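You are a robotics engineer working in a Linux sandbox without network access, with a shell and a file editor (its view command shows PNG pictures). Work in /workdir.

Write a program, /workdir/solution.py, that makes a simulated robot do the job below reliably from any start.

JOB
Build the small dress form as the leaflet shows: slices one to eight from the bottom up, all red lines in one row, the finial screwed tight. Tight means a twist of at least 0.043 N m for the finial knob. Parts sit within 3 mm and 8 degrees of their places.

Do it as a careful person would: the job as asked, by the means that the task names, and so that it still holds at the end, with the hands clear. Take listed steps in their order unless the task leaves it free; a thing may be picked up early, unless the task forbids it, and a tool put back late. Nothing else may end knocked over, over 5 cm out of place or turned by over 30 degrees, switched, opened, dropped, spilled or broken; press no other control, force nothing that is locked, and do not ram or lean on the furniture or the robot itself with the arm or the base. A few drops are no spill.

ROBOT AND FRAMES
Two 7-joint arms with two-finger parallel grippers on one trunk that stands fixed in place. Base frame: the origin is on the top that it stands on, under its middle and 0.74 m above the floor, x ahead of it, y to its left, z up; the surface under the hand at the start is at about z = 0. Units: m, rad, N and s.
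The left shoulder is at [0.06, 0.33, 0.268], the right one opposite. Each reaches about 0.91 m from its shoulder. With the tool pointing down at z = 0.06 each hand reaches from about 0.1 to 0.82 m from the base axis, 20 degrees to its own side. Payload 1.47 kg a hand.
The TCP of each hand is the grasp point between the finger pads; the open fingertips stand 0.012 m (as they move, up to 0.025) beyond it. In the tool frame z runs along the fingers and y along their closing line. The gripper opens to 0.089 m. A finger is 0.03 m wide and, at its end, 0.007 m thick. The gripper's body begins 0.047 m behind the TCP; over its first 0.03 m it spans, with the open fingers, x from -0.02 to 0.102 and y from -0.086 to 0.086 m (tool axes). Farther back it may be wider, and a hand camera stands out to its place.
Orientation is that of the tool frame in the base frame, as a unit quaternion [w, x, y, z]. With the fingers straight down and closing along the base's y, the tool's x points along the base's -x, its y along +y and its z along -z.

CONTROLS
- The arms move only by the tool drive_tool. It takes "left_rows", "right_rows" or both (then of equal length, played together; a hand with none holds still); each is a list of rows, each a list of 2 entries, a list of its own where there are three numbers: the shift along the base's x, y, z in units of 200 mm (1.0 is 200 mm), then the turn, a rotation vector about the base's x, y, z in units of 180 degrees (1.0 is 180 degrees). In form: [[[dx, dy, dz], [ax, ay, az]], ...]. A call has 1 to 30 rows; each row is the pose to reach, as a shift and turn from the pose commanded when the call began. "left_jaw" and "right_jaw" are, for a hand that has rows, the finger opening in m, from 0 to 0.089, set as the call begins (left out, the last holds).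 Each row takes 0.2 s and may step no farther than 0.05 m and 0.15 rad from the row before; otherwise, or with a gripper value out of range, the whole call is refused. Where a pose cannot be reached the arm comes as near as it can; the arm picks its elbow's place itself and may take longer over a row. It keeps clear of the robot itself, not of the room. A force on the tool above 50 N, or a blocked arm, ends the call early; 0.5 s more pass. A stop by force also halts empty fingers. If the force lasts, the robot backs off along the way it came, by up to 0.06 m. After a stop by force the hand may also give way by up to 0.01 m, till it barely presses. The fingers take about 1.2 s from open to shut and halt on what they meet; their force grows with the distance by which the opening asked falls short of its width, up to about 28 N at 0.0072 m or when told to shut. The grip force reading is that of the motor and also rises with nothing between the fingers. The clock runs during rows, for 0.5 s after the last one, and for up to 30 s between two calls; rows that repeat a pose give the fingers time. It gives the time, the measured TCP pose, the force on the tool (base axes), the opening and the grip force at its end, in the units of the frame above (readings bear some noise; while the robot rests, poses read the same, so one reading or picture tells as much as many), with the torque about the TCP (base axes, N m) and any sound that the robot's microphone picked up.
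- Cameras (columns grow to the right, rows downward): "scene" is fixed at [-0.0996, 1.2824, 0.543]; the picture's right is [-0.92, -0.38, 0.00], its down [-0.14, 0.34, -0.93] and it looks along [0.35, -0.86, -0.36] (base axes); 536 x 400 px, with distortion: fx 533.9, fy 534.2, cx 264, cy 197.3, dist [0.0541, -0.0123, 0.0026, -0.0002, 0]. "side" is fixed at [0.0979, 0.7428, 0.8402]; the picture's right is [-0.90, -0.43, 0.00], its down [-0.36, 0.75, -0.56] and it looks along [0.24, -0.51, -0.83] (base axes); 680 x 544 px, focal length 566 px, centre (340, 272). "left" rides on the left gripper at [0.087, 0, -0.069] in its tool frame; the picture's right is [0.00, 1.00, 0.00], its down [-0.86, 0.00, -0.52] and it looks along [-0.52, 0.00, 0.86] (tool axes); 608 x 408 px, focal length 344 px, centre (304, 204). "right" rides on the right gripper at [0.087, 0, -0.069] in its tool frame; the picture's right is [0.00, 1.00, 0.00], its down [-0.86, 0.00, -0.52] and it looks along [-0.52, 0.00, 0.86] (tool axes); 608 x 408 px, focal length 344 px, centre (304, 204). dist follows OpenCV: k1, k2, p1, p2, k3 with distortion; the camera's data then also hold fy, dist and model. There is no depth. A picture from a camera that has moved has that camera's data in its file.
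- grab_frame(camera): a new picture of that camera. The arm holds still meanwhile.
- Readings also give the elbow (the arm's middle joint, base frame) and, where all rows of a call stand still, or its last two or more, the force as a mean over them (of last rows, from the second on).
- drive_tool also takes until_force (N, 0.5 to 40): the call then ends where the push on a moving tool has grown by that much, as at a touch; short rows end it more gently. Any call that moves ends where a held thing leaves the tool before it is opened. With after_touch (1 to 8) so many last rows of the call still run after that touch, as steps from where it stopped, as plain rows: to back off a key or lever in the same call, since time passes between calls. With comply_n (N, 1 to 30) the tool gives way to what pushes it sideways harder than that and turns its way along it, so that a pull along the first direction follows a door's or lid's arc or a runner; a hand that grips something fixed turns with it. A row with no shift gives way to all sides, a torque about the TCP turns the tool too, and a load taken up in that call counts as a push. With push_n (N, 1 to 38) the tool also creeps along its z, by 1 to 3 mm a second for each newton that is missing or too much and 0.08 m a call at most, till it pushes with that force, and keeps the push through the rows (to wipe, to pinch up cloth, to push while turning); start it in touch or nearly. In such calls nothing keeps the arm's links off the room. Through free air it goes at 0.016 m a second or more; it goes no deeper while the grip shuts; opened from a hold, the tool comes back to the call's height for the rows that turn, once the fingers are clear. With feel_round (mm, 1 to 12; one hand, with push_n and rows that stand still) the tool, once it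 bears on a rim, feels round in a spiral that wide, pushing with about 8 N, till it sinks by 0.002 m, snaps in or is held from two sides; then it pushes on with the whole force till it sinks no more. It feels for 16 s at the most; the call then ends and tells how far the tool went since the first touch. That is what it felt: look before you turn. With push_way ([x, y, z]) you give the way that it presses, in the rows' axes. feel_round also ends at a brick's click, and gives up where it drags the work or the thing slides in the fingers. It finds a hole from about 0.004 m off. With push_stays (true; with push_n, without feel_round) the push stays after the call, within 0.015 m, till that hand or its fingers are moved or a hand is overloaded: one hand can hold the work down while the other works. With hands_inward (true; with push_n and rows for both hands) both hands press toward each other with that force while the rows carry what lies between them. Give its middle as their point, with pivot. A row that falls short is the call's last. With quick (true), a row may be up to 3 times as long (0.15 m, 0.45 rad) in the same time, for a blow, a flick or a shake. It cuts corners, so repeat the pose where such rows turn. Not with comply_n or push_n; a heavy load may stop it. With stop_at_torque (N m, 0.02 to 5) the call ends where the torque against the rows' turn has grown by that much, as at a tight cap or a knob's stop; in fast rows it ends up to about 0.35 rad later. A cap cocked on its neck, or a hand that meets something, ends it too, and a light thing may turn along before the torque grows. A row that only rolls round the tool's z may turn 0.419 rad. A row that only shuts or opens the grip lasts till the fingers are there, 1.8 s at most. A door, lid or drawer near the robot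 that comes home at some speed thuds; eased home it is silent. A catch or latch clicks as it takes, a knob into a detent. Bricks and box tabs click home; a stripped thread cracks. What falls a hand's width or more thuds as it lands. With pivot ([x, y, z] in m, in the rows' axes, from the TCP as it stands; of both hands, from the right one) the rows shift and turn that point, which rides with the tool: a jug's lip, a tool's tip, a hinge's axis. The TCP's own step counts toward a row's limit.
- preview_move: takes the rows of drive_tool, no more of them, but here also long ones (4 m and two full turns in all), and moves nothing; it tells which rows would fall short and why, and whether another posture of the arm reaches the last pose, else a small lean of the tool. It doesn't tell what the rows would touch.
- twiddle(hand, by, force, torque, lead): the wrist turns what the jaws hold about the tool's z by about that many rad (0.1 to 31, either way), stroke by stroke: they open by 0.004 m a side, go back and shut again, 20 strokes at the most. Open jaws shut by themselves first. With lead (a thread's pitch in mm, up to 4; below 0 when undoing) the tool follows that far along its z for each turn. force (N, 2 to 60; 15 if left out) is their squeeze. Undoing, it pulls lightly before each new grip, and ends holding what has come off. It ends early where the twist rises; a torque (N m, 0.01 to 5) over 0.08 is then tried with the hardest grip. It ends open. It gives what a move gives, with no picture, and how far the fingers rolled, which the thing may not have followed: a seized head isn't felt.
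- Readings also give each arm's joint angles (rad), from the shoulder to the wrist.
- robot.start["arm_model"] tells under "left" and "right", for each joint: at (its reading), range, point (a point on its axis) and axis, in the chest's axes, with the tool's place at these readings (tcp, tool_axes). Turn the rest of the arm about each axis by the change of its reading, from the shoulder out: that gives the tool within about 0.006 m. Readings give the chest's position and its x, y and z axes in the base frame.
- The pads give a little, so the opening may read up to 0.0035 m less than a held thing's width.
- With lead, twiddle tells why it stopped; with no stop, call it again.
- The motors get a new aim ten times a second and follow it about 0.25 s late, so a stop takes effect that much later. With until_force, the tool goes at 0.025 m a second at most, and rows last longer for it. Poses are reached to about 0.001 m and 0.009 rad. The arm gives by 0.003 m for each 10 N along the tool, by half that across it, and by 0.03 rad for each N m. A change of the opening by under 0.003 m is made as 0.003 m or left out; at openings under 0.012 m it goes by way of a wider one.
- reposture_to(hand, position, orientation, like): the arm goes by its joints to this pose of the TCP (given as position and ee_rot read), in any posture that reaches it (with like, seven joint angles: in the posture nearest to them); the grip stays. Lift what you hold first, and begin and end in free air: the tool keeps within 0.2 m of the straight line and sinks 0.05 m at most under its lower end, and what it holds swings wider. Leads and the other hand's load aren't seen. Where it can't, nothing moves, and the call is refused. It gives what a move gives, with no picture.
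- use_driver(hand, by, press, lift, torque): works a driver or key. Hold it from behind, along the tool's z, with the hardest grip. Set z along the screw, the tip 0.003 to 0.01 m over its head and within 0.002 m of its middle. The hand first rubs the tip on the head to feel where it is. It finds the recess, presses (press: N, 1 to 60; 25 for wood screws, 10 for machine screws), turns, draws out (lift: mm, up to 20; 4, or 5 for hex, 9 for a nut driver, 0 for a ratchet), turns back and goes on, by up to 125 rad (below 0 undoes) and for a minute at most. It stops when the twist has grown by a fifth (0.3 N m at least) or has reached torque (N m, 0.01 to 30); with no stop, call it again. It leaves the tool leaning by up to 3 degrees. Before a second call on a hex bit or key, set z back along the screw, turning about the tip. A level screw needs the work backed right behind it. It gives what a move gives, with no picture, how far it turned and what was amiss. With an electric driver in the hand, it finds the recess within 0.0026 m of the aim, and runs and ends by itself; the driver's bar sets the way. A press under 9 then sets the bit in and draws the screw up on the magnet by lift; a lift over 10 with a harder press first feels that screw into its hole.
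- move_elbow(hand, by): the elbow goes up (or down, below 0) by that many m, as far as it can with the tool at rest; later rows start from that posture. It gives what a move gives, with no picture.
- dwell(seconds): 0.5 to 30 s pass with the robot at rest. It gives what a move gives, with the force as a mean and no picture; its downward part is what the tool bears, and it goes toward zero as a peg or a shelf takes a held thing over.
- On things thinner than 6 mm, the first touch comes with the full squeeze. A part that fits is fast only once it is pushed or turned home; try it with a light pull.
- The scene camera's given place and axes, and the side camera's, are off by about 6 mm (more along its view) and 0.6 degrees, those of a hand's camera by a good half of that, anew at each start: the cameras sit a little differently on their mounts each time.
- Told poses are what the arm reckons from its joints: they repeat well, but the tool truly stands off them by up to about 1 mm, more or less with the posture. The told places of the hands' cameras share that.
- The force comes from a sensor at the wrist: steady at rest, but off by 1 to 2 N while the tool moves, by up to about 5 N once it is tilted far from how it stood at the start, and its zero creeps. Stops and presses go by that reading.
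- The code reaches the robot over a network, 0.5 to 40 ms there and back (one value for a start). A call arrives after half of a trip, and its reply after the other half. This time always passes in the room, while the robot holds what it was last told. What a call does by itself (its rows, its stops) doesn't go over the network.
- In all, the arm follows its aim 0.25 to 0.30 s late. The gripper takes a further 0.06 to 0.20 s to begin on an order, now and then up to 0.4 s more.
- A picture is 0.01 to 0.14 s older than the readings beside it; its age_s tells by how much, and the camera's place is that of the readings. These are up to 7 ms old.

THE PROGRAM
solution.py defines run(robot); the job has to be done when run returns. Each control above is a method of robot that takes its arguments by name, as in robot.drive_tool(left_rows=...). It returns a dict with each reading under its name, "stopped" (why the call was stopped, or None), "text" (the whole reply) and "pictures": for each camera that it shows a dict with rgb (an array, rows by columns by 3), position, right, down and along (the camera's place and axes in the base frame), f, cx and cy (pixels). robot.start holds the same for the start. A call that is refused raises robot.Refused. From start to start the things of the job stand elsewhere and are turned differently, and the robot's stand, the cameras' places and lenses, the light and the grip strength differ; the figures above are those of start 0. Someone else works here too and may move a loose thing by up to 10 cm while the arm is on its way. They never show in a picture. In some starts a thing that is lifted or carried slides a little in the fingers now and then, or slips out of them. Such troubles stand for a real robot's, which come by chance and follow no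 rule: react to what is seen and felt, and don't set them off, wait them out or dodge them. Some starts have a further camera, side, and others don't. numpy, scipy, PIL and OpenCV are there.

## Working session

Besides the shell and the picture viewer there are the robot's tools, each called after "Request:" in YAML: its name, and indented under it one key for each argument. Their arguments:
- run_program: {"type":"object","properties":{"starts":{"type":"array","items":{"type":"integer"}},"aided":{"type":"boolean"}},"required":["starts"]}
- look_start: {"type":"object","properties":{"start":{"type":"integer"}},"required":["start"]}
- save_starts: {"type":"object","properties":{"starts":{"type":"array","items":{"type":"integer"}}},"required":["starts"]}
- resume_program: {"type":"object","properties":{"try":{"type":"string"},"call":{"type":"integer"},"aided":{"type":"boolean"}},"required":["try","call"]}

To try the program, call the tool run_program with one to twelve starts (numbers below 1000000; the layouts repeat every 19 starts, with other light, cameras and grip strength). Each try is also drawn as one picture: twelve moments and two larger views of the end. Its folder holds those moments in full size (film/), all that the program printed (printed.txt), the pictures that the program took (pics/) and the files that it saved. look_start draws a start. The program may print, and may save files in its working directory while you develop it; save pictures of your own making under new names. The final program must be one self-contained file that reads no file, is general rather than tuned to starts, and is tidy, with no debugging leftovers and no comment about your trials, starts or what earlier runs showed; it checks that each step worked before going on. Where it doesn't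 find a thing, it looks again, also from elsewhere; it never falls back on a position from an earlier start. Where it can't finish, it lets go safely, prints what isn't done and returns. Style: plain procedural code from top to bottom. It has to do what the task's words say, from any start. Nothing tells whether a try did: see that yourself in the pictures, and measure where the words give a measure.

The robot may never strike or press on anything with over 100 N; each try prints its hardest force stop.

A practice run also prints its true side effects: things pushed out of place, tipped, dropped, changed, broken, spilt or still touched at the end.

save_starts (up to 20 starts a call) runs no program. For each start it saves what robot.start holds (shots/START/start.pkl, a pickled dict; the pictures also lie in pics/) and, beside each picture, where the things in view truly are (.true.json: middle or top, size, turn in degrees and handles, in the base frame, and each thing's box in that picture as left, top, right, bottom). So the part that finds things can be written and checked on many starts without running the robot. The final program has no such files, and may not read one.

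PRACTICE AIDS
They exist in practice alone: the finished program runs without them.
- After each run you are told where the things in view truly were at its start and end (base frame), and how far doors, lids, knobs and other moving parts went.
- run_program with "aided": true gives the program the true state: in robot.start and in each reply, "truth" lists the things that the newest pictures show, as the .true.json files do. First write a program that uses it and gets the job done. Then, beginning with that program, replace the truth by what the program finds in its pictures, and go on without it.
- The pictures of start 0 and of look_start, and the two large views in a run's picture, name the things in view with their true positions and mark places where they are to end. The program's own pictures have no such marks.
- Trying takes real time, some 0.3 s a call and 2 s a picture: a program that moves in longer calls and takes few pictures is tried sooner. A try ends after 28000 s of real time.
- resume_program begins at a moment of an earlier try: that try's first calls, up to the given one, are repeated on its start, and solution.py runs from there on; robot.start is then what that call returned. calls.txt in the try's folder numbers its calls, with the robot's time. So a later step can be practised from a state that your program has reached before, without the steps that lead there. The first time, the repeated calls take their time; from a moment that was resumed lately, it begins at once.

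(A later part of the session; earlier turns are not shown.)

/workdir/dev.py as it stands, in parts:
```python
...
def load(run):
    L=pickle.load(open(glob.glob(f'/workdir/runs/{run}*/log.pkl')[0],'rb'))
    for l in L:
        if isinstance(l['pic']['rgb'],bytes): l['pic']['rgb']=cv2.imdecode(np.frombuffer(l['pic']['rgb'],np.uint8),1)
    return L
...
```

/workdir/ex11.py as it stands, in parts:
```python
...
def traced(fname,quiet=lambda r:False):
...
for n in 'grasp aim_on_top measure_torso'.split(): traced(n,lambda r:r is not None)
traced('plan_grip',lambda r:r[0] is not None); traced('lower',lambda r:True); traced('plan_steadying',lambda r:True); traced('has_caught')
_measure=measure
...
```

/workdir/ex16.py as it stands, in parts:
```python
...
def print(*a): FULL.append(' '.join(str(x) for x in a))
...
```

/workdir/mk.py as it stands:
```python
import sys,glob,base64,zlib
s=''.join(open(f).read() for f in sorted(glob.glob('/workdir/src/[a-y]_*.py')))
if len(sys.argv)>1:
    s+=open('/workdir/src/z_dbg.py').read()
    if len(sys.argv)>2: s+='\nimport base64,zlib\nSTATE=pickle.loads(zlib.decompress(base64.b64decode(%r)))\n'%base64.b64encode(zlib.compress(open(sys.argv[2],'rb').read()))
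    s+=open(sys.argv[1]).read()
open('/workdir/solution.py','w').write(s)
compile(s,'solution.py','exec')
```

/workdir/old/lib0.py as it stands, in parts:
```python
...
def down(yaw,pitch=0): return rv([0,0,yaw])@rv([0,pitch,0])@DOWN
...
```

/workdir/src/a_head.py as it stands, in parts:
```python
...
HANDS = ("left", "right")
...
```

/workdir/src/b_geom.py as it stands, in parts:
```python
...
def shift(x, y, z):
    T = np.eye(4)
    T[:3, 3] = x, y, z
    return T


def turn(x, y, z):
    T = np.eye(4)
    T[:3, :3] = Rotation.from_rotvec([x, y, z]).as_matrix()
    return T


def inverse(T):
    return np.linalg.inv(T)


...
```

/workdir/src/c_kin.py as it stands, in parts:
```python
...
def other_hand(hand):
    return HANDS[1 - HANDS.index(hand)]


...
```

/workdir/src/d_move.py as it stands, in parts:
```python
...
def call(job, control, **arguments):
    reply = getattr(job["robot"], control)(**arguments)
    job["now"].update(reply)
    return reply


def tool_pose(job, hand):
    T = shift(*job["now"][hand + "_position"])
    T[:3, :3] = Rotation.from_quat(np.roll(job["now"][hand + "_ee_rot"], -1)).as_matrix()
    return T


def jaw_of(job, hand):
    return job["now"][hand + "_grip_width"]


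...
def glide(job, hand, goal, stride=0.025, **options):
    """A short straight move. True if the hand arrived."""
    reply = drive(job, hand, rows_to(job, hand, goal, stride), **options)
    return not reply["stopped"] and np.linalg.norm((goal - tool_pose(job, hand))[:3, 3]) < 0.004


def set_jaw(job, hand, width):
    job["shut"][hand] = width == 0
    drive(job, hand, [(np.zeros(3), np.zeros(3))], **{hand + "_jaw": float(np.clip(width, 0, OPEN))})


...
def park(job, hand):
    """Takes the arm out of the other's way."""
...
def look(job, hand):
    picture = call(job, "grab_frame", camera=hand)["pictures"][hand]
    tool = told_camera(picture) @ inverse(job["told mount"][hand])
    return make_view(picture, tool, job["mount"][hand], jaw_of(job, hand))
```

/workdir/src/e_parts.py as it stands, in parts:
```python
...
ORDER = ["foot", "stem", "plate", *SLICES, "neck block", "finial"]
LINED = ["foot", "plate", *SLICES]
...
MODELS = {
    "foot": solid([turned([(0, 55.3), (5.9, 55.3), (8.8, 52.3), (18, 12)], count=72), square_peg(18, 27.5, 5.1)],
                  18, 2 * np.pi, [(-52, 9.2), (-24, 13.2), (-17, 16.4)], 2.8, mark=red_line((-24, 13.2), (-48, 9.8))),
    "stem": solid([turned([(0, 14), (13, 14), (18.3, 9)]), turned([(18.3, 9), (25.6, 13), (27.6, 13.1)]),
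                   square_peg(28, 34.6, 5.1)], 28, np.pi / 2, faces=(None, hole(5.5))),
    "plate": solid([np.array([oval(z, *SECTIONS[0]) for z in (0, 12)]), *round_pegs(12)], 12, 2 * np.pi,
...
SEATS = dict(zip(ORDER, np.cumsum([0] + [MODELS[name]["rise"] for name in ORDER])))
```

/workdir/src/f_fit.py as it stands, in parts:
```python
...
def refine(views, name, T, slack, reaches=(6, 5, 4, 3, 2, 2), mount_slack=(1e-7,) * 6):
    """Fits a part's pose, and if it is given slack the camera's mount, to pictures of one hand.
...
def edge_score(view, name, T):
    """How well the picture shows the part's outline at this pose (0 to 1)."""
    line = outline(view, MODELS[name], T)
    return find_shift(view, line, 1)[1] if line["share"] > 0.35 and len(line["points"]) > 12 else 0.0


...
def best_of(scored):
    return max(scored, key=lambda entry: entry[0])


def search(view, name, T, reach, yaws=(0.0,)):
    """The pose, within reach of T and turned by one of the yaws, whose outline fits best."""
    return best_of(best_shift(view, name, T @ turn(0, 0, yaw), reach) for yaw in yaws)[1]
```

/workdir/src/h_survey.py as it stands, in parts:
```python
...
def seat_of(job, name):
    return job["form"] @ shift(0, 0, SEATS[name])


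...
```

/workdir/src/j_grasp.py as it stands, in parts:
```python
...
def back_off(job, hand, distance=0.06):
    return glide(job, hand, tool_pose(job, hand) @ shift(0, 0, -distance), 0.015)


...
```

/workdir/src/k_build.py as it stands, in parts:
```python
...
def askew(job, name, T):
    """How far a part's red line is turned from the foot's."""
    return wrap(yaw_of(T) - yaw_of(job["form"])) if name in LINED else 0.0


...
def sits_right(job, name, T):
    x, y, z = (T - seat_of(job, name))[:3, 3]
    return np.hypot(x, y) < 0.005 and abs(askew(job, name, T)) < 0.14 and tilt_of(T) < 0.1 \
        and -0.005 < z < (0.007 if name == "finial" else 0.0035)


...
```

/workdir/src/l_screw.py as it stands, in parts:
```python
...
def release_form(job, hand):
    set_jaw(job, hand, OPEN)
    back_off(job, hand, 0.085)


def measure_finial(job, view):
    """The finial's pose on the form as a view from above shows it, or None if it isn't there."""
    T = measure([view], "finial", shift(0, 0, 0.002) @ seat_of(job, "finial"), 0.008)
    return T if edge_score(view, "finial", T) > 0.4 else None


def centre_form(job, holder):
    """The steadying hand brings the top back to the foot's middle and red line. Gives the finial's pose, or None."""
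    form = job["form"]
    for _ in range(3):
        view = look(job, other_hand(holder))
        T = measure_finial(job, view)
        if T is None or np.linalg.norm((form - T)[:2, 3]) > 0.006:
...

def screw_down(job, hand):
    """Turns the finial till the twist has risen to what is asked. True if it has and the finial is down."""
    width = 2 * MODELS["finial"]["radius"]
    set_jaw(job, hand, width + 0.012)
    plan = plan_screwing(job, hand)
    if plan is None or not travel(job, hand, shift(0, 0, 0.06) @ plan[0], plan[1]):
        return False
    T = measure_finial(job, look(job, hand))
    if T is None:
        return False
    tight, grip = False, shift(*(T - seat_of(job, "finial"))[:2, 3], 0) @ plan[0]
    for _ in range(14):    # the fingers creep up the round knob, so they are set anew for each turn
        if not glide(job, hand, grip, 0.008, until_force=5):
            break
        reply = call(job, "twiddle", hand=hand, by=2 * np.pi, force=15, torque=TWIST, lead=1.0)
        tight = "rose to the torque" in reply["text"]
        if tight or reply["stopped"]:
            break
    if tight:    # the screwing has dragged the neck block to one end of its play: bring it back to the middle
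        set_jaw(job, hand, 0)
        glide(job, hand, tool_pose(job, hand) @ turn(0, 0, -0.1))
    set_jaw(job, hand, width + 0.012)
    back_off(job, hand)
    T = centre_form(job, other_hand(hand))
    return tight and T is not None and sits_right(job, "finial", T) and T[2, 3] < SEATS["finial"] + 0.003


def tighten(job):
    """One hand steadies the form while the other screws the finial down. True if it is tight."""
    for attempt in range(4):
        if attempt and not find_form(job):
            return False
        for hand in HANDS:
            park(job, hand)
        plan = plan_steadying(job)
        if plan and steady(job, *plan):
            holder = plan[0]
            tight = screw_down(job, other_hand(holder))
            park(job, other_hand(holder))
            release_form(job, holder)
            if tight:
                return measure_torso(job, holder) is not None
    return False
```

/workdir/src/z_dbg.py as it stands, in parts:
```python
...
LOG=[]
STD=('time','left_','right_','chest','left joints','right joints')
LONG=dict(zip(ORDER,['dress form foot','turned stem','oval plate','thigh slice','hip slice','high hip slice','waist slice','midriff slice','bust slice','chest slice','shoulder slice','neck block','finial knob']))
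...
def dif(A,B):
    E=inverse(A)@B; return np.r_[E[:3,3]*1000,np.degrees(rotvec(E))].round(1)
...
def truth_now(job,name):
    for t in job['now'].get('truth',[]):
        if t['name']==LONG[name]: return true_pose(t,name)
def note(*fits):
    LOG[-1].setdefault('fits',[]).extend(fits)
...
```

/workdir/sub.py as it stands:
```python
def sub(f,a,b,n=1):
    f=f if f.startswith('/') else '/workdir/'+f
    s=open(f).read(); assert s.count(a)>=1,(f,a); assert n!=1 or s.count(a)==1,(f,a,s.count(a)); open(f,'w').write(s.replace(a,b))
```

```bash
cd /workdir && cat > e1.py <<'E'
s=open('src/l_screw.py').read()
a=s.index('def measure_finial'); b=s.index('def screw_down')
s=s[:a]+'''def measure_finial(job, view):
    """The finial's pose, turned as the top slice is, from a view from above; or None if it isn't there."""
    shoulder = search(view, "slice 8", seat_of(job, "slice 8"), 0.008, np.radians([0, -5, 5, -10, 10]))
    shoulder, _ = refine([view], "slice 8", shoulder, [0.003, 0.003, 0.0005, 0.002, 0.002, 0.1])
    seat = shoulder @ shift(0, 0, SEATS["finial"] - SEATS["slice 8"])
    fits = [refine([view], "finial", seat @ shift(0, 0, up), [0.0007, 0.0007, 0.003, 0.002, 0.002, 1e-5])[0]
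            for up in (0, 0.003, 0.006)]
    score, T = best_of((edge_score(view, "finial", T), T) for T in fits)
    return T if score > 0.4 else None


'''+s[b:]
a=s.index('    T = centre_form(job, other_hand(hand))'); b=s.index('def tighten')
s=s[:a]+'''    return tight


def centre_form(job, holder):
    """The steadying hand brings the top back to the foot's middle and red line. True if the finial is down there."""
    form, width = job["form"], jaw_of(job, holder)
    for attempts_left in (3, 2, 1, 0):
        set_jaw(job, holder, width + 0.008)    # the form leans a little while it is held
        T = measure_finial(job, look(job, other_hand(holder)))
        if T is None:
            return False
        off, skew = (form - T)[:2, 3], askew(job, "slice 8", T)
        if not attempts_left or np.linalg.norm(off) > 0.006 or (np.linalg.norm(off) < 0.001 and abs(skew) < 0.04):
            break
        set_jaw(job, holder, 0)
        back = shift(*0.8 * off, 0) @ form @ turn(0, 0, np.clip(-0.5 * skew, -0.04, 0.04))
        glide(job, holder, back @ inverse(form) @ tool_pose(job, holder), 0.001)
    return sits_right(job, "finial", T) and T[2, 3] < SEATS["finial"] + 0.0037


'''+s[b:]
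s=s.replace("True if it has and the finial is down.","True if it has.")
s=s.replace("tight = screw_down(job, other_hand(holder))\n","tight = screw_down(job, other_hand(holder)) and centre_form(job, holder)\n")
open('src/l_screw.py','w').write(s)
E
python3 e1.py; cat ex16.py; for s in 140 142 143 144 149; do grep -n "rose to the torque" runs/043_start$s/full.txt | cut -c1-60; done; python3 -c "
import json;print(json.load(open('shots/0/pics/000_scene.true.json')) if 0 else '')"; ls shots/0/pics
```

```text
def stack(job,tag):
    o=[]; F=None
    for n in ORDER:
        T=job.get('truths',{}).get(n)
        if n=='foot': F=T
        if T is not None and F is not None: d=dif(F@shift(0,0,SEATS[n]),T); o.append('%s(%.1f,%.1f,%.0f,%.0f)'%(n[:2]+n[-1],d[0],d[1],d[2],d[5]))
    print(tag,' '.join(o))
def short(x):
    if isinstance(x,np.ndarray) and x.shape==(4,4): return '[%.3f %.3f %.3f y%.0f t%.0f]'%(*x[:3,3],np.degrees(yaw_of(x)),np.degrees(tilt_of(x)))
    if isinstance(x,dict): return 'v'
    if isinstance(x,(tuple,list)): return '('+','.join(short(y) for y in x if not isinstance(y,dict))+')' if len(x)<5 else '..'
    if isinstance(x,np.ndarray): return '.'
    if isinstance(x,(float,np.floating)): return '%.4f'%x
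    return str(x)
FULL=[]
def traced(fname,quiet=lambda r:False):
    f=globals()[fname]
    def g(job,*a,**k):
        old=job.get('tag',''); job['tag']=fname+' '+' '.join(x for x in a if isinstance(x,str))
        r=f(job,*a,**k); job['tag']=old
        line='#%d t%.0f %s %s -> %s'%(job.get('n',0),job['now']['time'],fname,' '.join(x for x in a if isinstance(x,str)),short(r))
        FULL.append(line)
        if not quiet(r): say(line)
        return r
    globals()[fname]=g
import builtins
def say(*a): builtins.print(*a)
def print(*a): FULL.append(' '.join(str(x) for x in a))
traced('put_down',lambda r:r is not None); traced('square_up',lambda r:True)
for n in 'find_form calibrate tighten steady screw_down'.split(): traced(n,lambda r:bool(r))
traced('examine',lambda r:True); traced('make_room',lambda r:not r); traced('find_part',lambda r:bool(r)); traced('survey',lambda r:True); traced('hand_over'); traced('plan_meeting',lambda r:r is not None); traced('close_views',lambda r:True); traced('free_spots',lambda r:len(r)>0)
for n in 'get_ready set_on is_seated press_home add_part'.split(): traced(n,lambda r:bool(r))
for n in 'travel park'.split(): traced(n,lambda r:True)
for n in 'grasp aim_on_top measure_torso'.split(): traced(n,lambda r:r is not None)
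traced('plan_grip',lambda r:r[0] is not None); traced('lower',lambda r:True); traced('plan_steadying',lambda r:True)
_measure=measure
def measure(views,name,T,reach,tilt=0.002):
    R=_measure(views,name,T,reach,tilt)
    if reach!=0.004 and LOG:
        note((name,R)); tr=truth_now(JOB,name)
        print('   measure',name,dif(T,R),'edge %.2f'%edge_score(views[-1],name,R),'truth',dif(tr,R) if tr is not None else '')
    return R
_pih=pose_in_hand
def pose_in_hand(view,name,held):
    R=_pih(view,name,held); tr=truth_now(JOB,name)
    if R is None: say('#%d in hand none'%JOB['n'],name)
    else:
        note((name,view['tool']@R)); print('   in hand',name,dif(held,R),'edge %.2f'%edge_score(view,name,view['tool']@R),'truth',dif(tr,view['tool']@R) if tr is not None else '')
    return R
_new_job=new_job
def new_job(robot):
    global JOB
    JOB=_new_job(robot); return JOB
_add_part=add_part
def add_part(job,name):
    pickle.dump({k:v for k,v in job.items() if k in('arm','room','form','top','told mount','mount','n')}|{'sightings':[(a,b,c) for a,b,c,d in job['sightings']]},open('st_%s.pkl'%name.replace(' ',''),'wb'))
    return _add_part(job,name)
_run=run
def run(robot):
    try: _run(robot); say(FULL[-1],'t%.0f'%JOB['now']['time'],'calls',JOB['n'],'cpu %.0f'%time.process_time(),'lower',sum('lower' in l for l in FULL),'left tool',sum('left the tool' in l for l in FULL),'travel fails',sum('travel' in l and 'False' in l for l in FULL),'leant',sum('leant' in l for l in FULL),'staged',sum('put_down' in l for l in FULL))
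    finally: savelog(); open('full.txt','w').write('\n'.join(FULL))

def run(robot):
    global JOB
    job={'robot':robot,'now':dict(robot.start),'chance':np.random.default_rng(0),'shut':dict.fromkeys(HANDS,False),'tried grips':[],'tried ways':[],**STATE,'sightings':[],'top':'finial'}
    JOB=job
    say(tighten(job))
    for hand in HANDS: park(job,hand)
    say([l for l in FULL if 'measure' in l])
    savelog(); open('full.txt','w').write('\n'.join(FULL))
696:   ! 409 t723 twiddle head pan, tilt: [0.04, 1.178]|fing
444:   ! 461 t791 twiddle fingers rolled: 0.471|strokes: 2|s
467:   ! 493 t855 twiddle fingers rolled: 0.297|strokes: 2|s
438:   ! 450 t758 twiddle fingers rolled: 0.489|strokes: 2|s
443:   ! 465 t751 twiddle fingers rolled: 0.75|strokes: 2|st
416:   ! 439 t766 twiddle fingers rolled: 0.471|strokes: 2|s

000_left.json
000_left.png
000_left.true.json
000_right.json
000_right.png
000_right.true.json
000_scene.json
000_scene.png
000_scene.true.json
000_side.json
000_side.png
000_side.true.json
```

```bash
cd /workdir && cat > ex19.py <<'E'

def truths(job,tag):
    call(job,'grab_frame',camera='scene'); o=[]
    F=truth_now(job,'foot'); F=job['form'] if F is None else F
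    for n in ORDER[1:]:
        T=truth_now(job,n)
        if T is not None: d=dif(F@shift(0,0,SEATS[n]),T); o.append('%s(%.1f,%.1f,%.0f)'%(n[:2]+n[-1],d[0],d[1],d[5] if n in LINED else d[2]))
    print(tag,' '.join(o))
_mf=measure_finial
def measure_finial(job,view):
    T=_mf(job,view); print('meas',None if T is None else dif(seat_of(job,'finial'),T)); truths(job,'  true'); return T
def run(robot):
    job={'robot':robot,'now':dict(robot.start),'chance':np.random.default_rng(0),'shut':dict.fromkeys(HANDS,False),'tried grips':[],'tried ways':[],**STATE,'sightings':[],'top':'finial'}
    holder=max(HANDS,key=lambda h:jaw_of(job,h)); hand=other_hand(holder); width=2*MODELS['finial']['radius']
    set_jaw(job, hand, 0)
    glide(job, hand, tool_pose(job, hand) @ turn(0, 0, -0.1))
    set_jaw(job, hand, width + 0.012)
    back_off(job, hand)
    truths(job,'held'); F=truth_now(job,'foot')
    if F is not None: print('form error',dif(F,job['form']))
    print(centre_form(job,holder))
    park(job,hand); release_form(job,holder); park(job,holder); truths(job,'end')
E
python3 mk.py ex19.py runs/043_start144/st_finial.pkl
```

```text
(no output)
```

Request:
resume_program:
  try: "043_start144"
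  call: 465
  aided: true

```text
start 144: the program ran to its end; ended at 777 s after 28 calls; force stops 0; side effects: none; picture: runs/044_start144/film.png
truly, at the start (base frame, m): dress form foot middle [0.33, 0.102, 0.015], turned -100.0 degrees; turned stem middle [0.255, -0.055, 0.024], turned -90.0 degrees; oval plate middle [0.272, 0.273, 0.016], turned -90.0 degrees; thigh slice middle [0.34, -0.082, 0.019], turned -104.0 degrees; hip slice middle [0.445, 0.397, 0.019], turned -97.0 degrees; high hip slice middle [0.429, -0.179, 0.019], turned -81.0 degrees; waist slice middle [0.356, 0.273, 0.019], turned -93.0 degrees; midriff slice middle [0.338, -0.179, 0.019], turned -84.0 degrees; bust slice middle [0.183, 0.389, 0.013], turned -20.0 degrees; chest slice middle [0.423, -0.055, 0.019], turned -88.0 degrees; shoulder slice middle [0.356, 0.397, 0.019], turned -82.0 degrees; neck block middle [0.43, 0.279, 0.018], turned 66.0 degrees; finial knob middle [0.23, -0.165, 0.017], turned -117.0 degrees; stem tray middle [0.341, -0.117, 0.005], turned -90.0 degrees; dress form leaflet middle [0.618, 0.129, 0.133], turned -92.0 degrees; slice tray middle [0.357, 0.335, 0.005], turned -90.0 degrees
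truly, at the end (base frame, m): dress form foot middle [0.331, 0.102, 0.015], turned -100.0 degrees; turned stem middle [0.331, 0.102, 0.036], turned -99.0 degrees; oval plate middle [0.332, 0.102, 0.056], turned -99.0 degrees; thigh slice middle [0.333, 0.101, 0.071], turned -99.0 degrees; hip slice middle [0.333, 0.101, 0.089], turned -99.0 degrees; high hip slice middle [0.333, 0.101, 0.107], turned -99.0 degrees; waist slice middle [0.331, 0.101, 0.124], turned -99.0 degrees; midriff slice middle [0.329, 0.102, 0.142], turned -99.0 degrees; bust slice middle [0.326, 0.102, 0.16], turned -98.0 degrees; chest slice middle [0.326, 0.102, 0.178], turned -98.0 degrees; shoulder slice middle [0.33, 0.101, 0.196], turned -100.0 degrees; neck block middle [0.331, 0.101, 0.213], turned -9.0 degrees; finial knob middle [0.331, 0.101, 0.228], turned -66.0 degrees; yellow t-shirt middle [0.341, 0.657, 0.032], its own corners (two of the hem, then the upper outer ends) [[0.337, 0.736, 0.001], [0.345, 0.664, 0.001], [0.243, 0.608, 0.001], [0.418, 0.712, 0.001]], the middle of its top edge [0.318, 0.573, 0.005], 20% lying open; slice tray middle [0.357, 0.335, 0.005], turned -90.0 degrees; stem tray middle [0.341, -0.117, 0.005], turned -90.0 degrees
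held stm(0.0,0.0,0) ple(-0.2,-0.0,-0) sl1(0.6,0.3,-0) sl2(0.5,1.4,-0) sl3(0.6,0.8,-0) sl4(0.8,1.7,-0) sl5(0.3,1.1,-0) sl6(0.6,0.9,1) sl7(0.6,0.2,1) sl8(0.2,-0.4,-1) nek(0.0,0.0,0) fil(0.2,-1.0,0)
form error [-0.2 -0.2  0.   0.   0.  -0.3]
meas [ 1.3  2.3 -1.3 -0.   0.  -1.5]
  true stm(0.0,0.0,0) ple(-0.2,-0.0,-0) sl1(0.6,0.3,-0) sl2(0.5,1.4,-0) sl3(1.6,1.0,-0) sl4(0.8,1.7,-0) sl5(1.2,2.2,-0) sl6(0.4,1.8,1) sl7(0.4,1.2,1) sl8(0.8,1.8,-1) nek(0.6,2.1,-1) fil(0.6,2.1,-1)
meas [ 1.1  1.8 -1.4 -0.   0.  -0.2]
  true stm(0.0,0.0,0) ple(-0.2,-0.0,1) sl1(0.7,0.3,1) sl2(0.5,1.4,1) sl3(0.7,0.8,1) sl4(0.8,1.7,1) sl5(1.1,2.2,1) sl6(0.4,1.8,2) sl7(0.4,1.2,2) sl8(1.0,0.8,-0) nek(0.8,1.2,-1) fil(0.8,1.2,-1)
meas [ 1.   0.9 -1.  -0.   0.   0. ]
  true stm(0.0,0.0,0) ple(-0.2,-0.0,1) sl1(0.7,0.3,1) sl2(0.7,0.4,1) sl3(0.7,0.8,1) sl4(1.0,0.7,1) sl5(1.3,1.3,1) sl6(0.5,0.9,2) sl7(0.5,0.2,2) sl8(1.0,0.8,-0) nek(1.0,0.2,-1) fil(1.0,0.2,-1)
meas [ 0.9  0.6 -1.2 -0.   0.   0.3]
  true stm(0.0,0.0,0) ple(-0.2,-0.0,1) sl1(0.7,0.3,1) sl2(0.7,0.4,1) sl3(0.7,0.8,1) sl4(1.0,0.7,1) sl5(0.3,1.1,1) sl6(0.7,-0.1,2) sl7(0.7,-0.8,2) sl8(1.2,-0.2,-0) nek(1.0,0.2,-1) fil(1.0,0.2,-1)
True
end stm(0.0,0.0,0) ple(-0.2,-0.0,1) sl1(0.7,0.3,1) sl2(0.7,0.4,1) sl3(0.7,0.8,1) sl4(1.0,0.7,1) sl5(0.3,1.1,1) sl6(0.7,-0.1,2) sl7(0.7,-0.8,2) sl8(1.2,-0.2,-0) nek(1.0,0.2,-1) fil(1.0,0.2,-1)
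```

```bash
cd /workdir && python3 - <<'E'
from sub import sub
sub('src/l_screw.py','back = shift(*0.8 * off, 0) @ form','back = shift(*off, 0) @ form')
E
python3 mk.py ex19.py runs/043_start140/st_finial.pkl
```

```text
(no output)
```

Request:
resume_program:
  try: "043_start140"
  call: 409
  aided: true

```text
start 140: the program ran to its end; ended at 744 s after 23 calls; force stops 0; side effects: none; picture: runs/045_start140/film.png
truly, at the start (base frame, m): dress form foot middle [0.214, 0.01, 0.015], turned 139.0 degrees; turned stem middle [0.083, -0.145, 0.018], turned 108.0 degrees; oval plate middle [0.172, 0.173, 0.016], turned -90.0 degrees; thigh slice middle [0.263, -0.159, 0.019], turned -82.0 degrees; hip slice middle [0.345, 0.297, 0.019], turned -97.0 degrees; high hip slice middle [0.172, -0.288, 0.019], turned 80.0 degrees; waist slice middle [0.256, 0.173, 0.019], turned -93.0 degrees; midriff slice middle [0.338, -0.372, 0.013], turned 153.0 degrees; bust slice middle [0.059, 0.212, 0.013], turned -79.0 degrees; chest slice middle [0.334, -0.13, 0.019], turned 93.0 degrees; shoulder slice middle [0.215, 0.295, 0.019], turned -99.0 degrees; neck block middle [0.322, 0.149, 0.018], turned 180.0 degrees; finial knob middle [0.182, -0.213, 0.017], turned -71.0 degrees; dress form leaflet middle [0.52, 0.003, 0.133], turned -90.0 degrees; slice tray middle [0.257, 0.235, 0.005], turned -90.0 degrees; stem tray middle [0.265, -0.221, 0.005], turned -86.0 degrees
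truly, at the end (base frame, m): dress form foot middle [0.214, 0.01, 0.015], turned 139.0 degrees; turned stem middle [0.214, 0.011, 0.036], turned 141.0 degrees; oval plate middle [0.214, 0.01, 0.056], turned 141.0 degrees; thigh slice middle [0.213, 0.009, 0.071], turned 141.0 degrees; hip slice middle [0.212, 0.009, 0.089], turned 142.0 degrees; high hip slice middle [0.213, 0.009, 0.107], turned 141.0 degrees; waist slice middle [0.215, 0.011, 0.124], turned 142.0 degrees; midriff slice middle [0.216, 0.013, 0.142], turned 141.0 degrees; bust slice middle [0.217, 0.014, 0.16], turned 141.0 degrees; chest slice middle [0.217, 0.014, 0.178], turned 140.0 degrees; shoulder slice middle [0.215, 0.011, 0.196], turned 138.0 degrees; neck block middle [0.214, 0.01, 0.213], turned 139.0 degrees; finial knob middle [0.214, 0.01, 0.228], turned -78.0 degrees; yellow t-shirt middle [0.241, 0.557, 0.032], its own corners (two of the hem, then the upper outer ends) [[0.237, 0.636, 0.001], [0.245, 0.564, 0.001], [0.143, 0.508, 0.001], [0.318, 0.612, 0.001]], the middle of its top edge [0.218, 0.473, 0.005], 20% lying open; stem tray middle [0.265, -0.221, 0.005], turned -86.0 degrees; slice tray middle [0.257, 0.235, 0.005], turned -90.0 degrees
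   ! 365 t725 drive_tool head pan, tilt: [0.04, 1.178]
   ! 366 t725 drive_tool head pan, tilt: [0.04, 1.178]
   ! 367 t727 drive_tool head pan, tilt: [0.04, 1.178]
   ! 368 t728 drive_tool head pan, tilt: [0.04, 1.178]
held stm(0.0,-0.0,0) ple(0.0,-1.0,-0) sl1(0.1,-0.4,-0) sl2(0.9,0.3,-0) sl3(0.1,0.1,-0) sl4(-0.1,-0.9,-0) sl5(-0.1,0.2,-1) sl6(0.4,-0.2,-1) sl7(0.5,-0.8,-2) sl8(0.0,0.6,-4) nek(0.8,0.7,0) fil(0.1,1.4,0)
form error [ 1.  -0.7  0.   0.   0.   0.1]
   ! 370 t730 drive_tool head pan, tilt: [0.04, 1.178]
meas [-0.5  0.4 -1.  -0.  -0.  -3.8]
  true stm(0.0,-0.0,0) ple(-0.7,-0.2,-0) sl1(0.1,-0.4,-0) sl2(0.9,0.3,-0) sl3(0.1,0.1,-0) sl4(-0.8,-0.2,-0) sl5(-0.9,-0.4,-1) sl6(-0.3,-0.8,-1) sl7(-0.2,-1.5,-2) sl8(-0.1,-0.8,-4) nek(0.0,-0.0,-1) fil(0.0,-0.0,-1)
   ! 373 t732 drive_tool head pan, tilt: [0.04, 1.178]
   ! 374 t732 drive_tool head pan, tilt: [0.04, 1.178]
   ! 375 t733 drive_tool head pan, tilt: [0.04, 1.178]
meas [-0.2  0.1 -0.2 -0.  -0.  -2.4]
  true stm(0.0,-0.0,0) ple(0.0,-1.0,1) sl1(0.1,-0.4,1) sl2(0.2,-0.4,2) sl3(0.1,0.1,1) sl4(-0.1,-0.9,2) sl5(-1.0,-0.4,1) sl6(-0.5,-0.8,1) sl7(-0.3,-1.5,-1) sl8(-0.1,-0.8,-2) nek(-0.8,-0.7,-1) fil(-0.8,-0.7,-1)
   ! 378 t735 drive_tool head pan, tilt: [0.04, 1.178]
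   ! 379 t736 drive_tool head pan, tilt: [0.04, 1.178]
   ! 380 t737 drive_tool head pan, tilt: [0.04, 1.178]
meas [ 0.3  0.4 -0.3  0.  -0.  -0.1]
  true stm(0.7,-0.8,0) ple(0.0,-1.0,2) sl1(0.2,-0.4,2) sl2(0.9,0.3,3) sl3(0.1,0.1,2) sl4(-0.1,-0.9,3) sl5(0.4,-0.5,2) sl6(0.2,-0.2,2) sl7(0.3,-0.8,1) sl8(-0.1,-0.8,-1) nek(0.0,-0.0,-1) fil(0.0,-0.0,-1)
True
   ! 383 t740 reposture_to head pan, tilt: [0.04, 1.178]
   ! 384 t741 drive_tool head pan, tilt: [0.04, 1.178]
   ! 385 t742 drive_tool head pan, tilt: [0.04, 1.178]
   ! 386 t744 reposture_to head pan, tilt: [0.04, 1.178]
end stm(0.7,-0.8,0) ple(0.0,-1.0,2) sl1(0.2,-0.4,2) sl2(0.9,0.3,3) sl3(0.1,0.1,2) sl4(-0.1,-0.9,3) sl5(0.4,-0.5,2) sl6(0.2,-0.2,2) sl7(0.3,-0.8,1) sl8(-0.1,-0.8,-1) nek(0.0,-0.0,-1) fil(0.0,-0.0,-1)
```

```bash
cd /workdir && python3 mk.py ex19.py runs/043_start142/st_finial.pkl
```

```text
(no output)
```

Request:
resume_program:
  try: "043_start142"
  call: 461
  aided: true

```text
start 142: the program ran to its end; ended at 815 s after 24 calls; force stops 0; side effects: none; picture: runs/046_start142/film.png
truly, at the start (base frame, m): dress form foot middle [0.276, 0.216, 0.015], turned -70.0 degrees; turned stem middle [0.023, 0.085, 0.018], turned 32.0 degrees; oval plate middle [0.172, 0.373, 0.016], turned -90.0 degrees; thigh slice middle [0.272, 0.037, 0.019], turned -87.0 degrees; hip slice middle [0.346, 0.455, 0.019], turned 88.0 degrees; high hip slice middle [0.355, -0.089, 0.019], turned -82.0 degrees; waist slice middle [0.256, 0.373, 0.019], turned -93.0 degrees; midriff slice middle [0.248, -0.053, 0.019], turned 4.0 degrees; bust slice middle [0.053, 0.489, 0.013], turned -168.0 degrees; chest slice middle [0.352, 0.035, 0.019], turned -89.0 degrees; shoulder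 slice middle [0.217, 0.497, 0.019], turned 119.0 degrees; neck block middle [0.314, 0.373, 0.018], turned -3.0 degrees; finial knob middle [0.283, -0.137, 0.017], turned 131.0 degrees; yellow t-shirt middle [0.241, 0.757, 0.032], its own corners (two of the hem, then the upper outer ends) [[0.236, 0.836, 0.001], [0.245, 0.764, 0.001], [0.143, 0.708, 0.001], [0.318, 0.812, 0.001]], the middle of its top edge [0.218, 0.673, 0.005], 20% lying open; dress form leaflet middle [0.521, 0.21, 0.133], turned -90.0 degrees; stem tray middle [0.269, -0.025, 0.005], turned -91.0 degrees
truly, at the end (base frame, m): dress form foot middle [0.276, 0.216, 0.015], turned -70.0 degrees; turned stem middle [0.276, 0.216, 0.036], turned 21.0 degrees; oval plate middle [0.277, 0.217, 0.056], turned -68.0 degrees; thigh slice middle [0.278, 0.217, 0.071], turned -68.0 degrees; hip slice middle [0.278, 0.217, 0.089], turned -68.0 degrees; high hip slice middle [0.278, 0.217, 0.107], turned -68.0 degrees; waist slice middle [0.276, 0.217, 0.124], turned -68.0 degrees; midriff slice middle [0.274, 0.216, 0.142], turned -69.0 degrees; bust slice middle [0.272, 0.215, 0.16], turned -69.0 degrees; chest slice middle [0.272, 0.215, 0.178], turned -69.0 degrees; shoulder slice middle [0.275, 0.217, 0.196], turned -70.0 degrees; neck block middle [0.276, 0.217, 0.213], turned -69.0 degrees; finial knob middle [0.276, 0.217, 0.228], turned -148.0 degrees; yellow t-shirt middle [0.241, 0.757, 0.032], its own corners (two of the hem, then the upper outer ends) [[0.236, 0.836, 0.001], [0.245, 0.764, 0.001], [0.143, 0.708, 0.001], [0.318, 0.812, 0.001]], the middle of its top edge [0.218, 0.673, 0.005], 20% lying open; slice tray middle [0.257, 0.435, 0.005], turned -90.0 degrees; stem tray middle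 [0.269, -0.025, 0.005], turned -91.0 degrees
held stm(0.0,-0.0,0) ple(-0.6,0.3,2) sl1(-0.2,0.4,2) sl2(-0.2,0.4,2) sl3(-0.2,0.9,2) sl4(-1.0,0.8,2) sl5(-0.7,1.2,1) sl6(-0.5,0.7,1) sl7(-0.5,0.1,1) sl8(-1.3,0.0,-1) nek(-1.3,-0.6,0) fil(-1.3,-0.6,0)
form error [-0.6 -0.3  0.   0.   0.   0.2]
meas [-0.2  1.2  0.3  0.  -0.   0. ]
  true stm(0.0,-0.0,0) ple(-0.6,0.3,2) sl1(-0.2,0.4,2) sl2(-0.2,0.4,2) sl3(-0.2,0.9,2) sl4(-1.0,0.8,2) sl5(-0.7,1.2,1) sl6(-0.5,0.7,1) sl7(-0.5,0.1,1) sl8(-0.9,0.9,-1) nek(-0.6,1.3,-1) fil(-0.6,1.3,-1)
meas [-0.3  1.1  0.5 -0.  -0.   0. ]
  true stm(0.0,-0.0,0) ple(-0.6,0.3,2) sl1(-0.2,0.4,2) sl2(-0.2,0.4,2) sl3(-0.2,0.9,2) sl4(-1.0,0.8,2) sl5(-0.7,1.2,1) sl6(-0.5,0.7,1) sl7(-0.5,0.1,1) sl8(-0.9,0.9,-0) nek(-0.6,1.3,-1) fil(-0.9,0.3,-1)
meas [-0.6  0.8 -0.2 -0.  -0.   0. ]
  true stm(0.0,-0.0,0) ple(-0.6,0.3,2) sl1(-0.2,0.4,2) sl2(-0.2,0.4,2) sl3(-0.2,0.9,2) sl4(-1.0,0.8,2) sl5(-0.7,1.2,1) sl6(-0.5,0.7,1) sl7(-0.5,0.1,1) sl8(-1.3,0.0,-0) nek(-0.9,0.3,-1) fil(-0.9,0.3,-1)
True
end stm(0.0,-0.0,0) ple(-0.6,0.3,2) sl1(-0.2,0.4,2) sl2(-0.2,0.4,2) sl3(-0.2,0.9,2) sl4(-1.0,0.8,2) sl5(-0.7,1.2,1) sl6(-0.5,0.7,1) sl7(-0.5,0.1,1) sl8(-1.3,0.0,-0) nek(-0.9,0.3,-1) fil(-0.9,0.3,-1)
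```

```bash
cd /workdir && python3 - <<'E'
s=open('ex11.py').read()
s=s.replace("traced('has_caught')","traced('has_caught'); traced('centre_form',lambda r:bool(r))")
s=s.replace("_new_job=new_job","""_mf=measure_finial
def measure_finial(job,view):
    T=_mf(job,view); print('   finial',None if T is None else dif(seat_of(job,'finial'),T))
    if T is not None: note(('finial',T))
    return T
_new_job=new_job""")
s=s.replace("for n in 'get_ready set_on is_seated press_home add_part'.split()","traced('press_home',lambda r:True)\nfor n in 'get_ready set_on is_seated add_part'.split()")
open('ex11.py','w').write(s)
s=open('src/z_dbg.py').read()
s=s.replace("STD=('time',","STD=('time','head pan',")
open('src/z_dbg.py','w').write(s)
E
awk 'length>120 {print FILENAME": "FNR}' src/[a-y]_*.py; python3 mk.py ex11.py; sed -n '45,140p' src/l_screw.py
```

```text
def steady(job, hand, G, width, posture):
    """Takes the form by its chest. True if the hand holds it."""
    set_jaw(job, hand, OPEN)
    job["tried grips"].append((hand, job["form"] @ G))
    if not travel(job, hand, job["form"] @ G @ shift(0, 0, -0.085), posture):
        return False
    T = measure_torso(job, hand)
    if T is None:
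        return False
    if glide(job, hand, shift(*(T - job["form"])[:2, 3], 0) @ job["form"] @ G, 0.008, until_force=5):
        set_jaw(job, hand, 0)
        if holding(job, hand, width):
            return True
    release_form(job, hand)
    return False


def release_form(job, hand):
    set_jaw(job, hand, OPEN)
    back_off(job, hand, 0.085)


def measure_finial(job, view):
    """The finial's pose, turned as the top slice is, from a view from above; or None if it isn't there."""
    shoulder = search(view, "slice 8", seat_of(job, "slice 8"), 0.008, np.radians([0, -5, 5, -10, 10]))
    shoulder, _ = refine([view], "slice 8", shoulder, [0.003, 0.003, 0.0005, 0.002, 0.002, 0.1])
    seat = shoulder @ shift(0, 0, SEATS["finial"] - SEATS["slice 8"])
    fits = [refine([view], "finial", seat @ shift(0, 0, up), [0.0007, 0.0007, 0.003, 0.002, 0.002, 1e-5])[0]
            for up in (0, 0.003, 0.006)]
    score, T = best_of((edge_score(view, "finial", T), T) for T in fits)
    return T if score > 0.4 else None


def screw_down(job, hand):
    """Turns the finial till the twist has risen to what is asked. True if it has."""
    width = 2 * MODELS["finial"]["radius"]
    set_jaw(job, hand, width + 0.012)
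    plan = plan_screwing(job, hand)
    if plan is None or not travel(job, hand, shift(0, 0, 0.06) @ plan[0], plan[1]):
        return False
    T = measure_finial(job, look(job, hand))
    if T is None:
        return False
    tight, grip = False, shift(*(T - seat_of(job, "finial"))[:2, 3], 0) @ plan[0]
    for _ in range(14):    # the fingers creep up the round knob, so they are set anew for each turn
        if not glide(job, hand, grip, 0.008, until_force=5):
            break
        reply = call(job, "twiddle", hand=hand, by=2 * np.pi, force=15, torque=TWIST, lead=1.0)
        tight = "rose to the torque" in reply["text"]
        if tight or reply["stopped"]:
            break
    if tight:    # the screwing has dragged the neck block to one end of its play: bring it back to the middle
        set_jaw(job, hand, 0)
        glide(job, hand, tool_pose(job, hand) @ turn(0, 0, -0.1))
    set_jaw(job, hand, width + 0.012)
    back_off(job, hand)
    return tight


def centre_form(job, holder):
    """The steadying hand brings the top back to the foot's middle and red line. True if the finial is down there."""
    form, width = job["form"], jaw_of(job, holder)
    for attempts_left in (3, 2, 1, 0):
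        set_jaw(job, holder, width + 0.008)    # the form leans a little while it is held
        T = measure_finial(job, look(job, other_hand(holder)))
        if T is None:
            return False
        off, skew = (form - T)[:2, 3], askew(job, "slice 8", T)
        if not attempts_left or np.linalg.norm(off) > 0.006 or (np.linalg.norm(off) < 0.001 and abs(skew) < 0.04):
            break
        set_jaw(job, holder, 0)
        back = shift(*off, 0) @ form @ turn(0, 0, np.clip(-0.5 * skew, -0.04, 0.04))
        glide(job, holder, back @ inverse(form) @ tool_pose(job, holder), 0.001)
    return sits_right(job, "finial", T) and T[2, 3] < SEATS["finial"] + 0.0037


def tighten(job):
    """One hand steadies the form while the other screws the finial down. True if it is tight."""
    for attempt in range(4):
        if attempt and not find_form(job):
            return False
        for hand in HANDS:
            park(job, hand)
        plan = plan_steadying(job)
        if plan and steady(job, *plan):
            holder = plan[0]
            tight = screw_down(job, other_hand(holder)) and centre_form(job, holder)
            park(job, other_hand(holder))
            release_form(job, holder)
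            if tight:
                return measure_torso(job, holder) is not None
    return False
```

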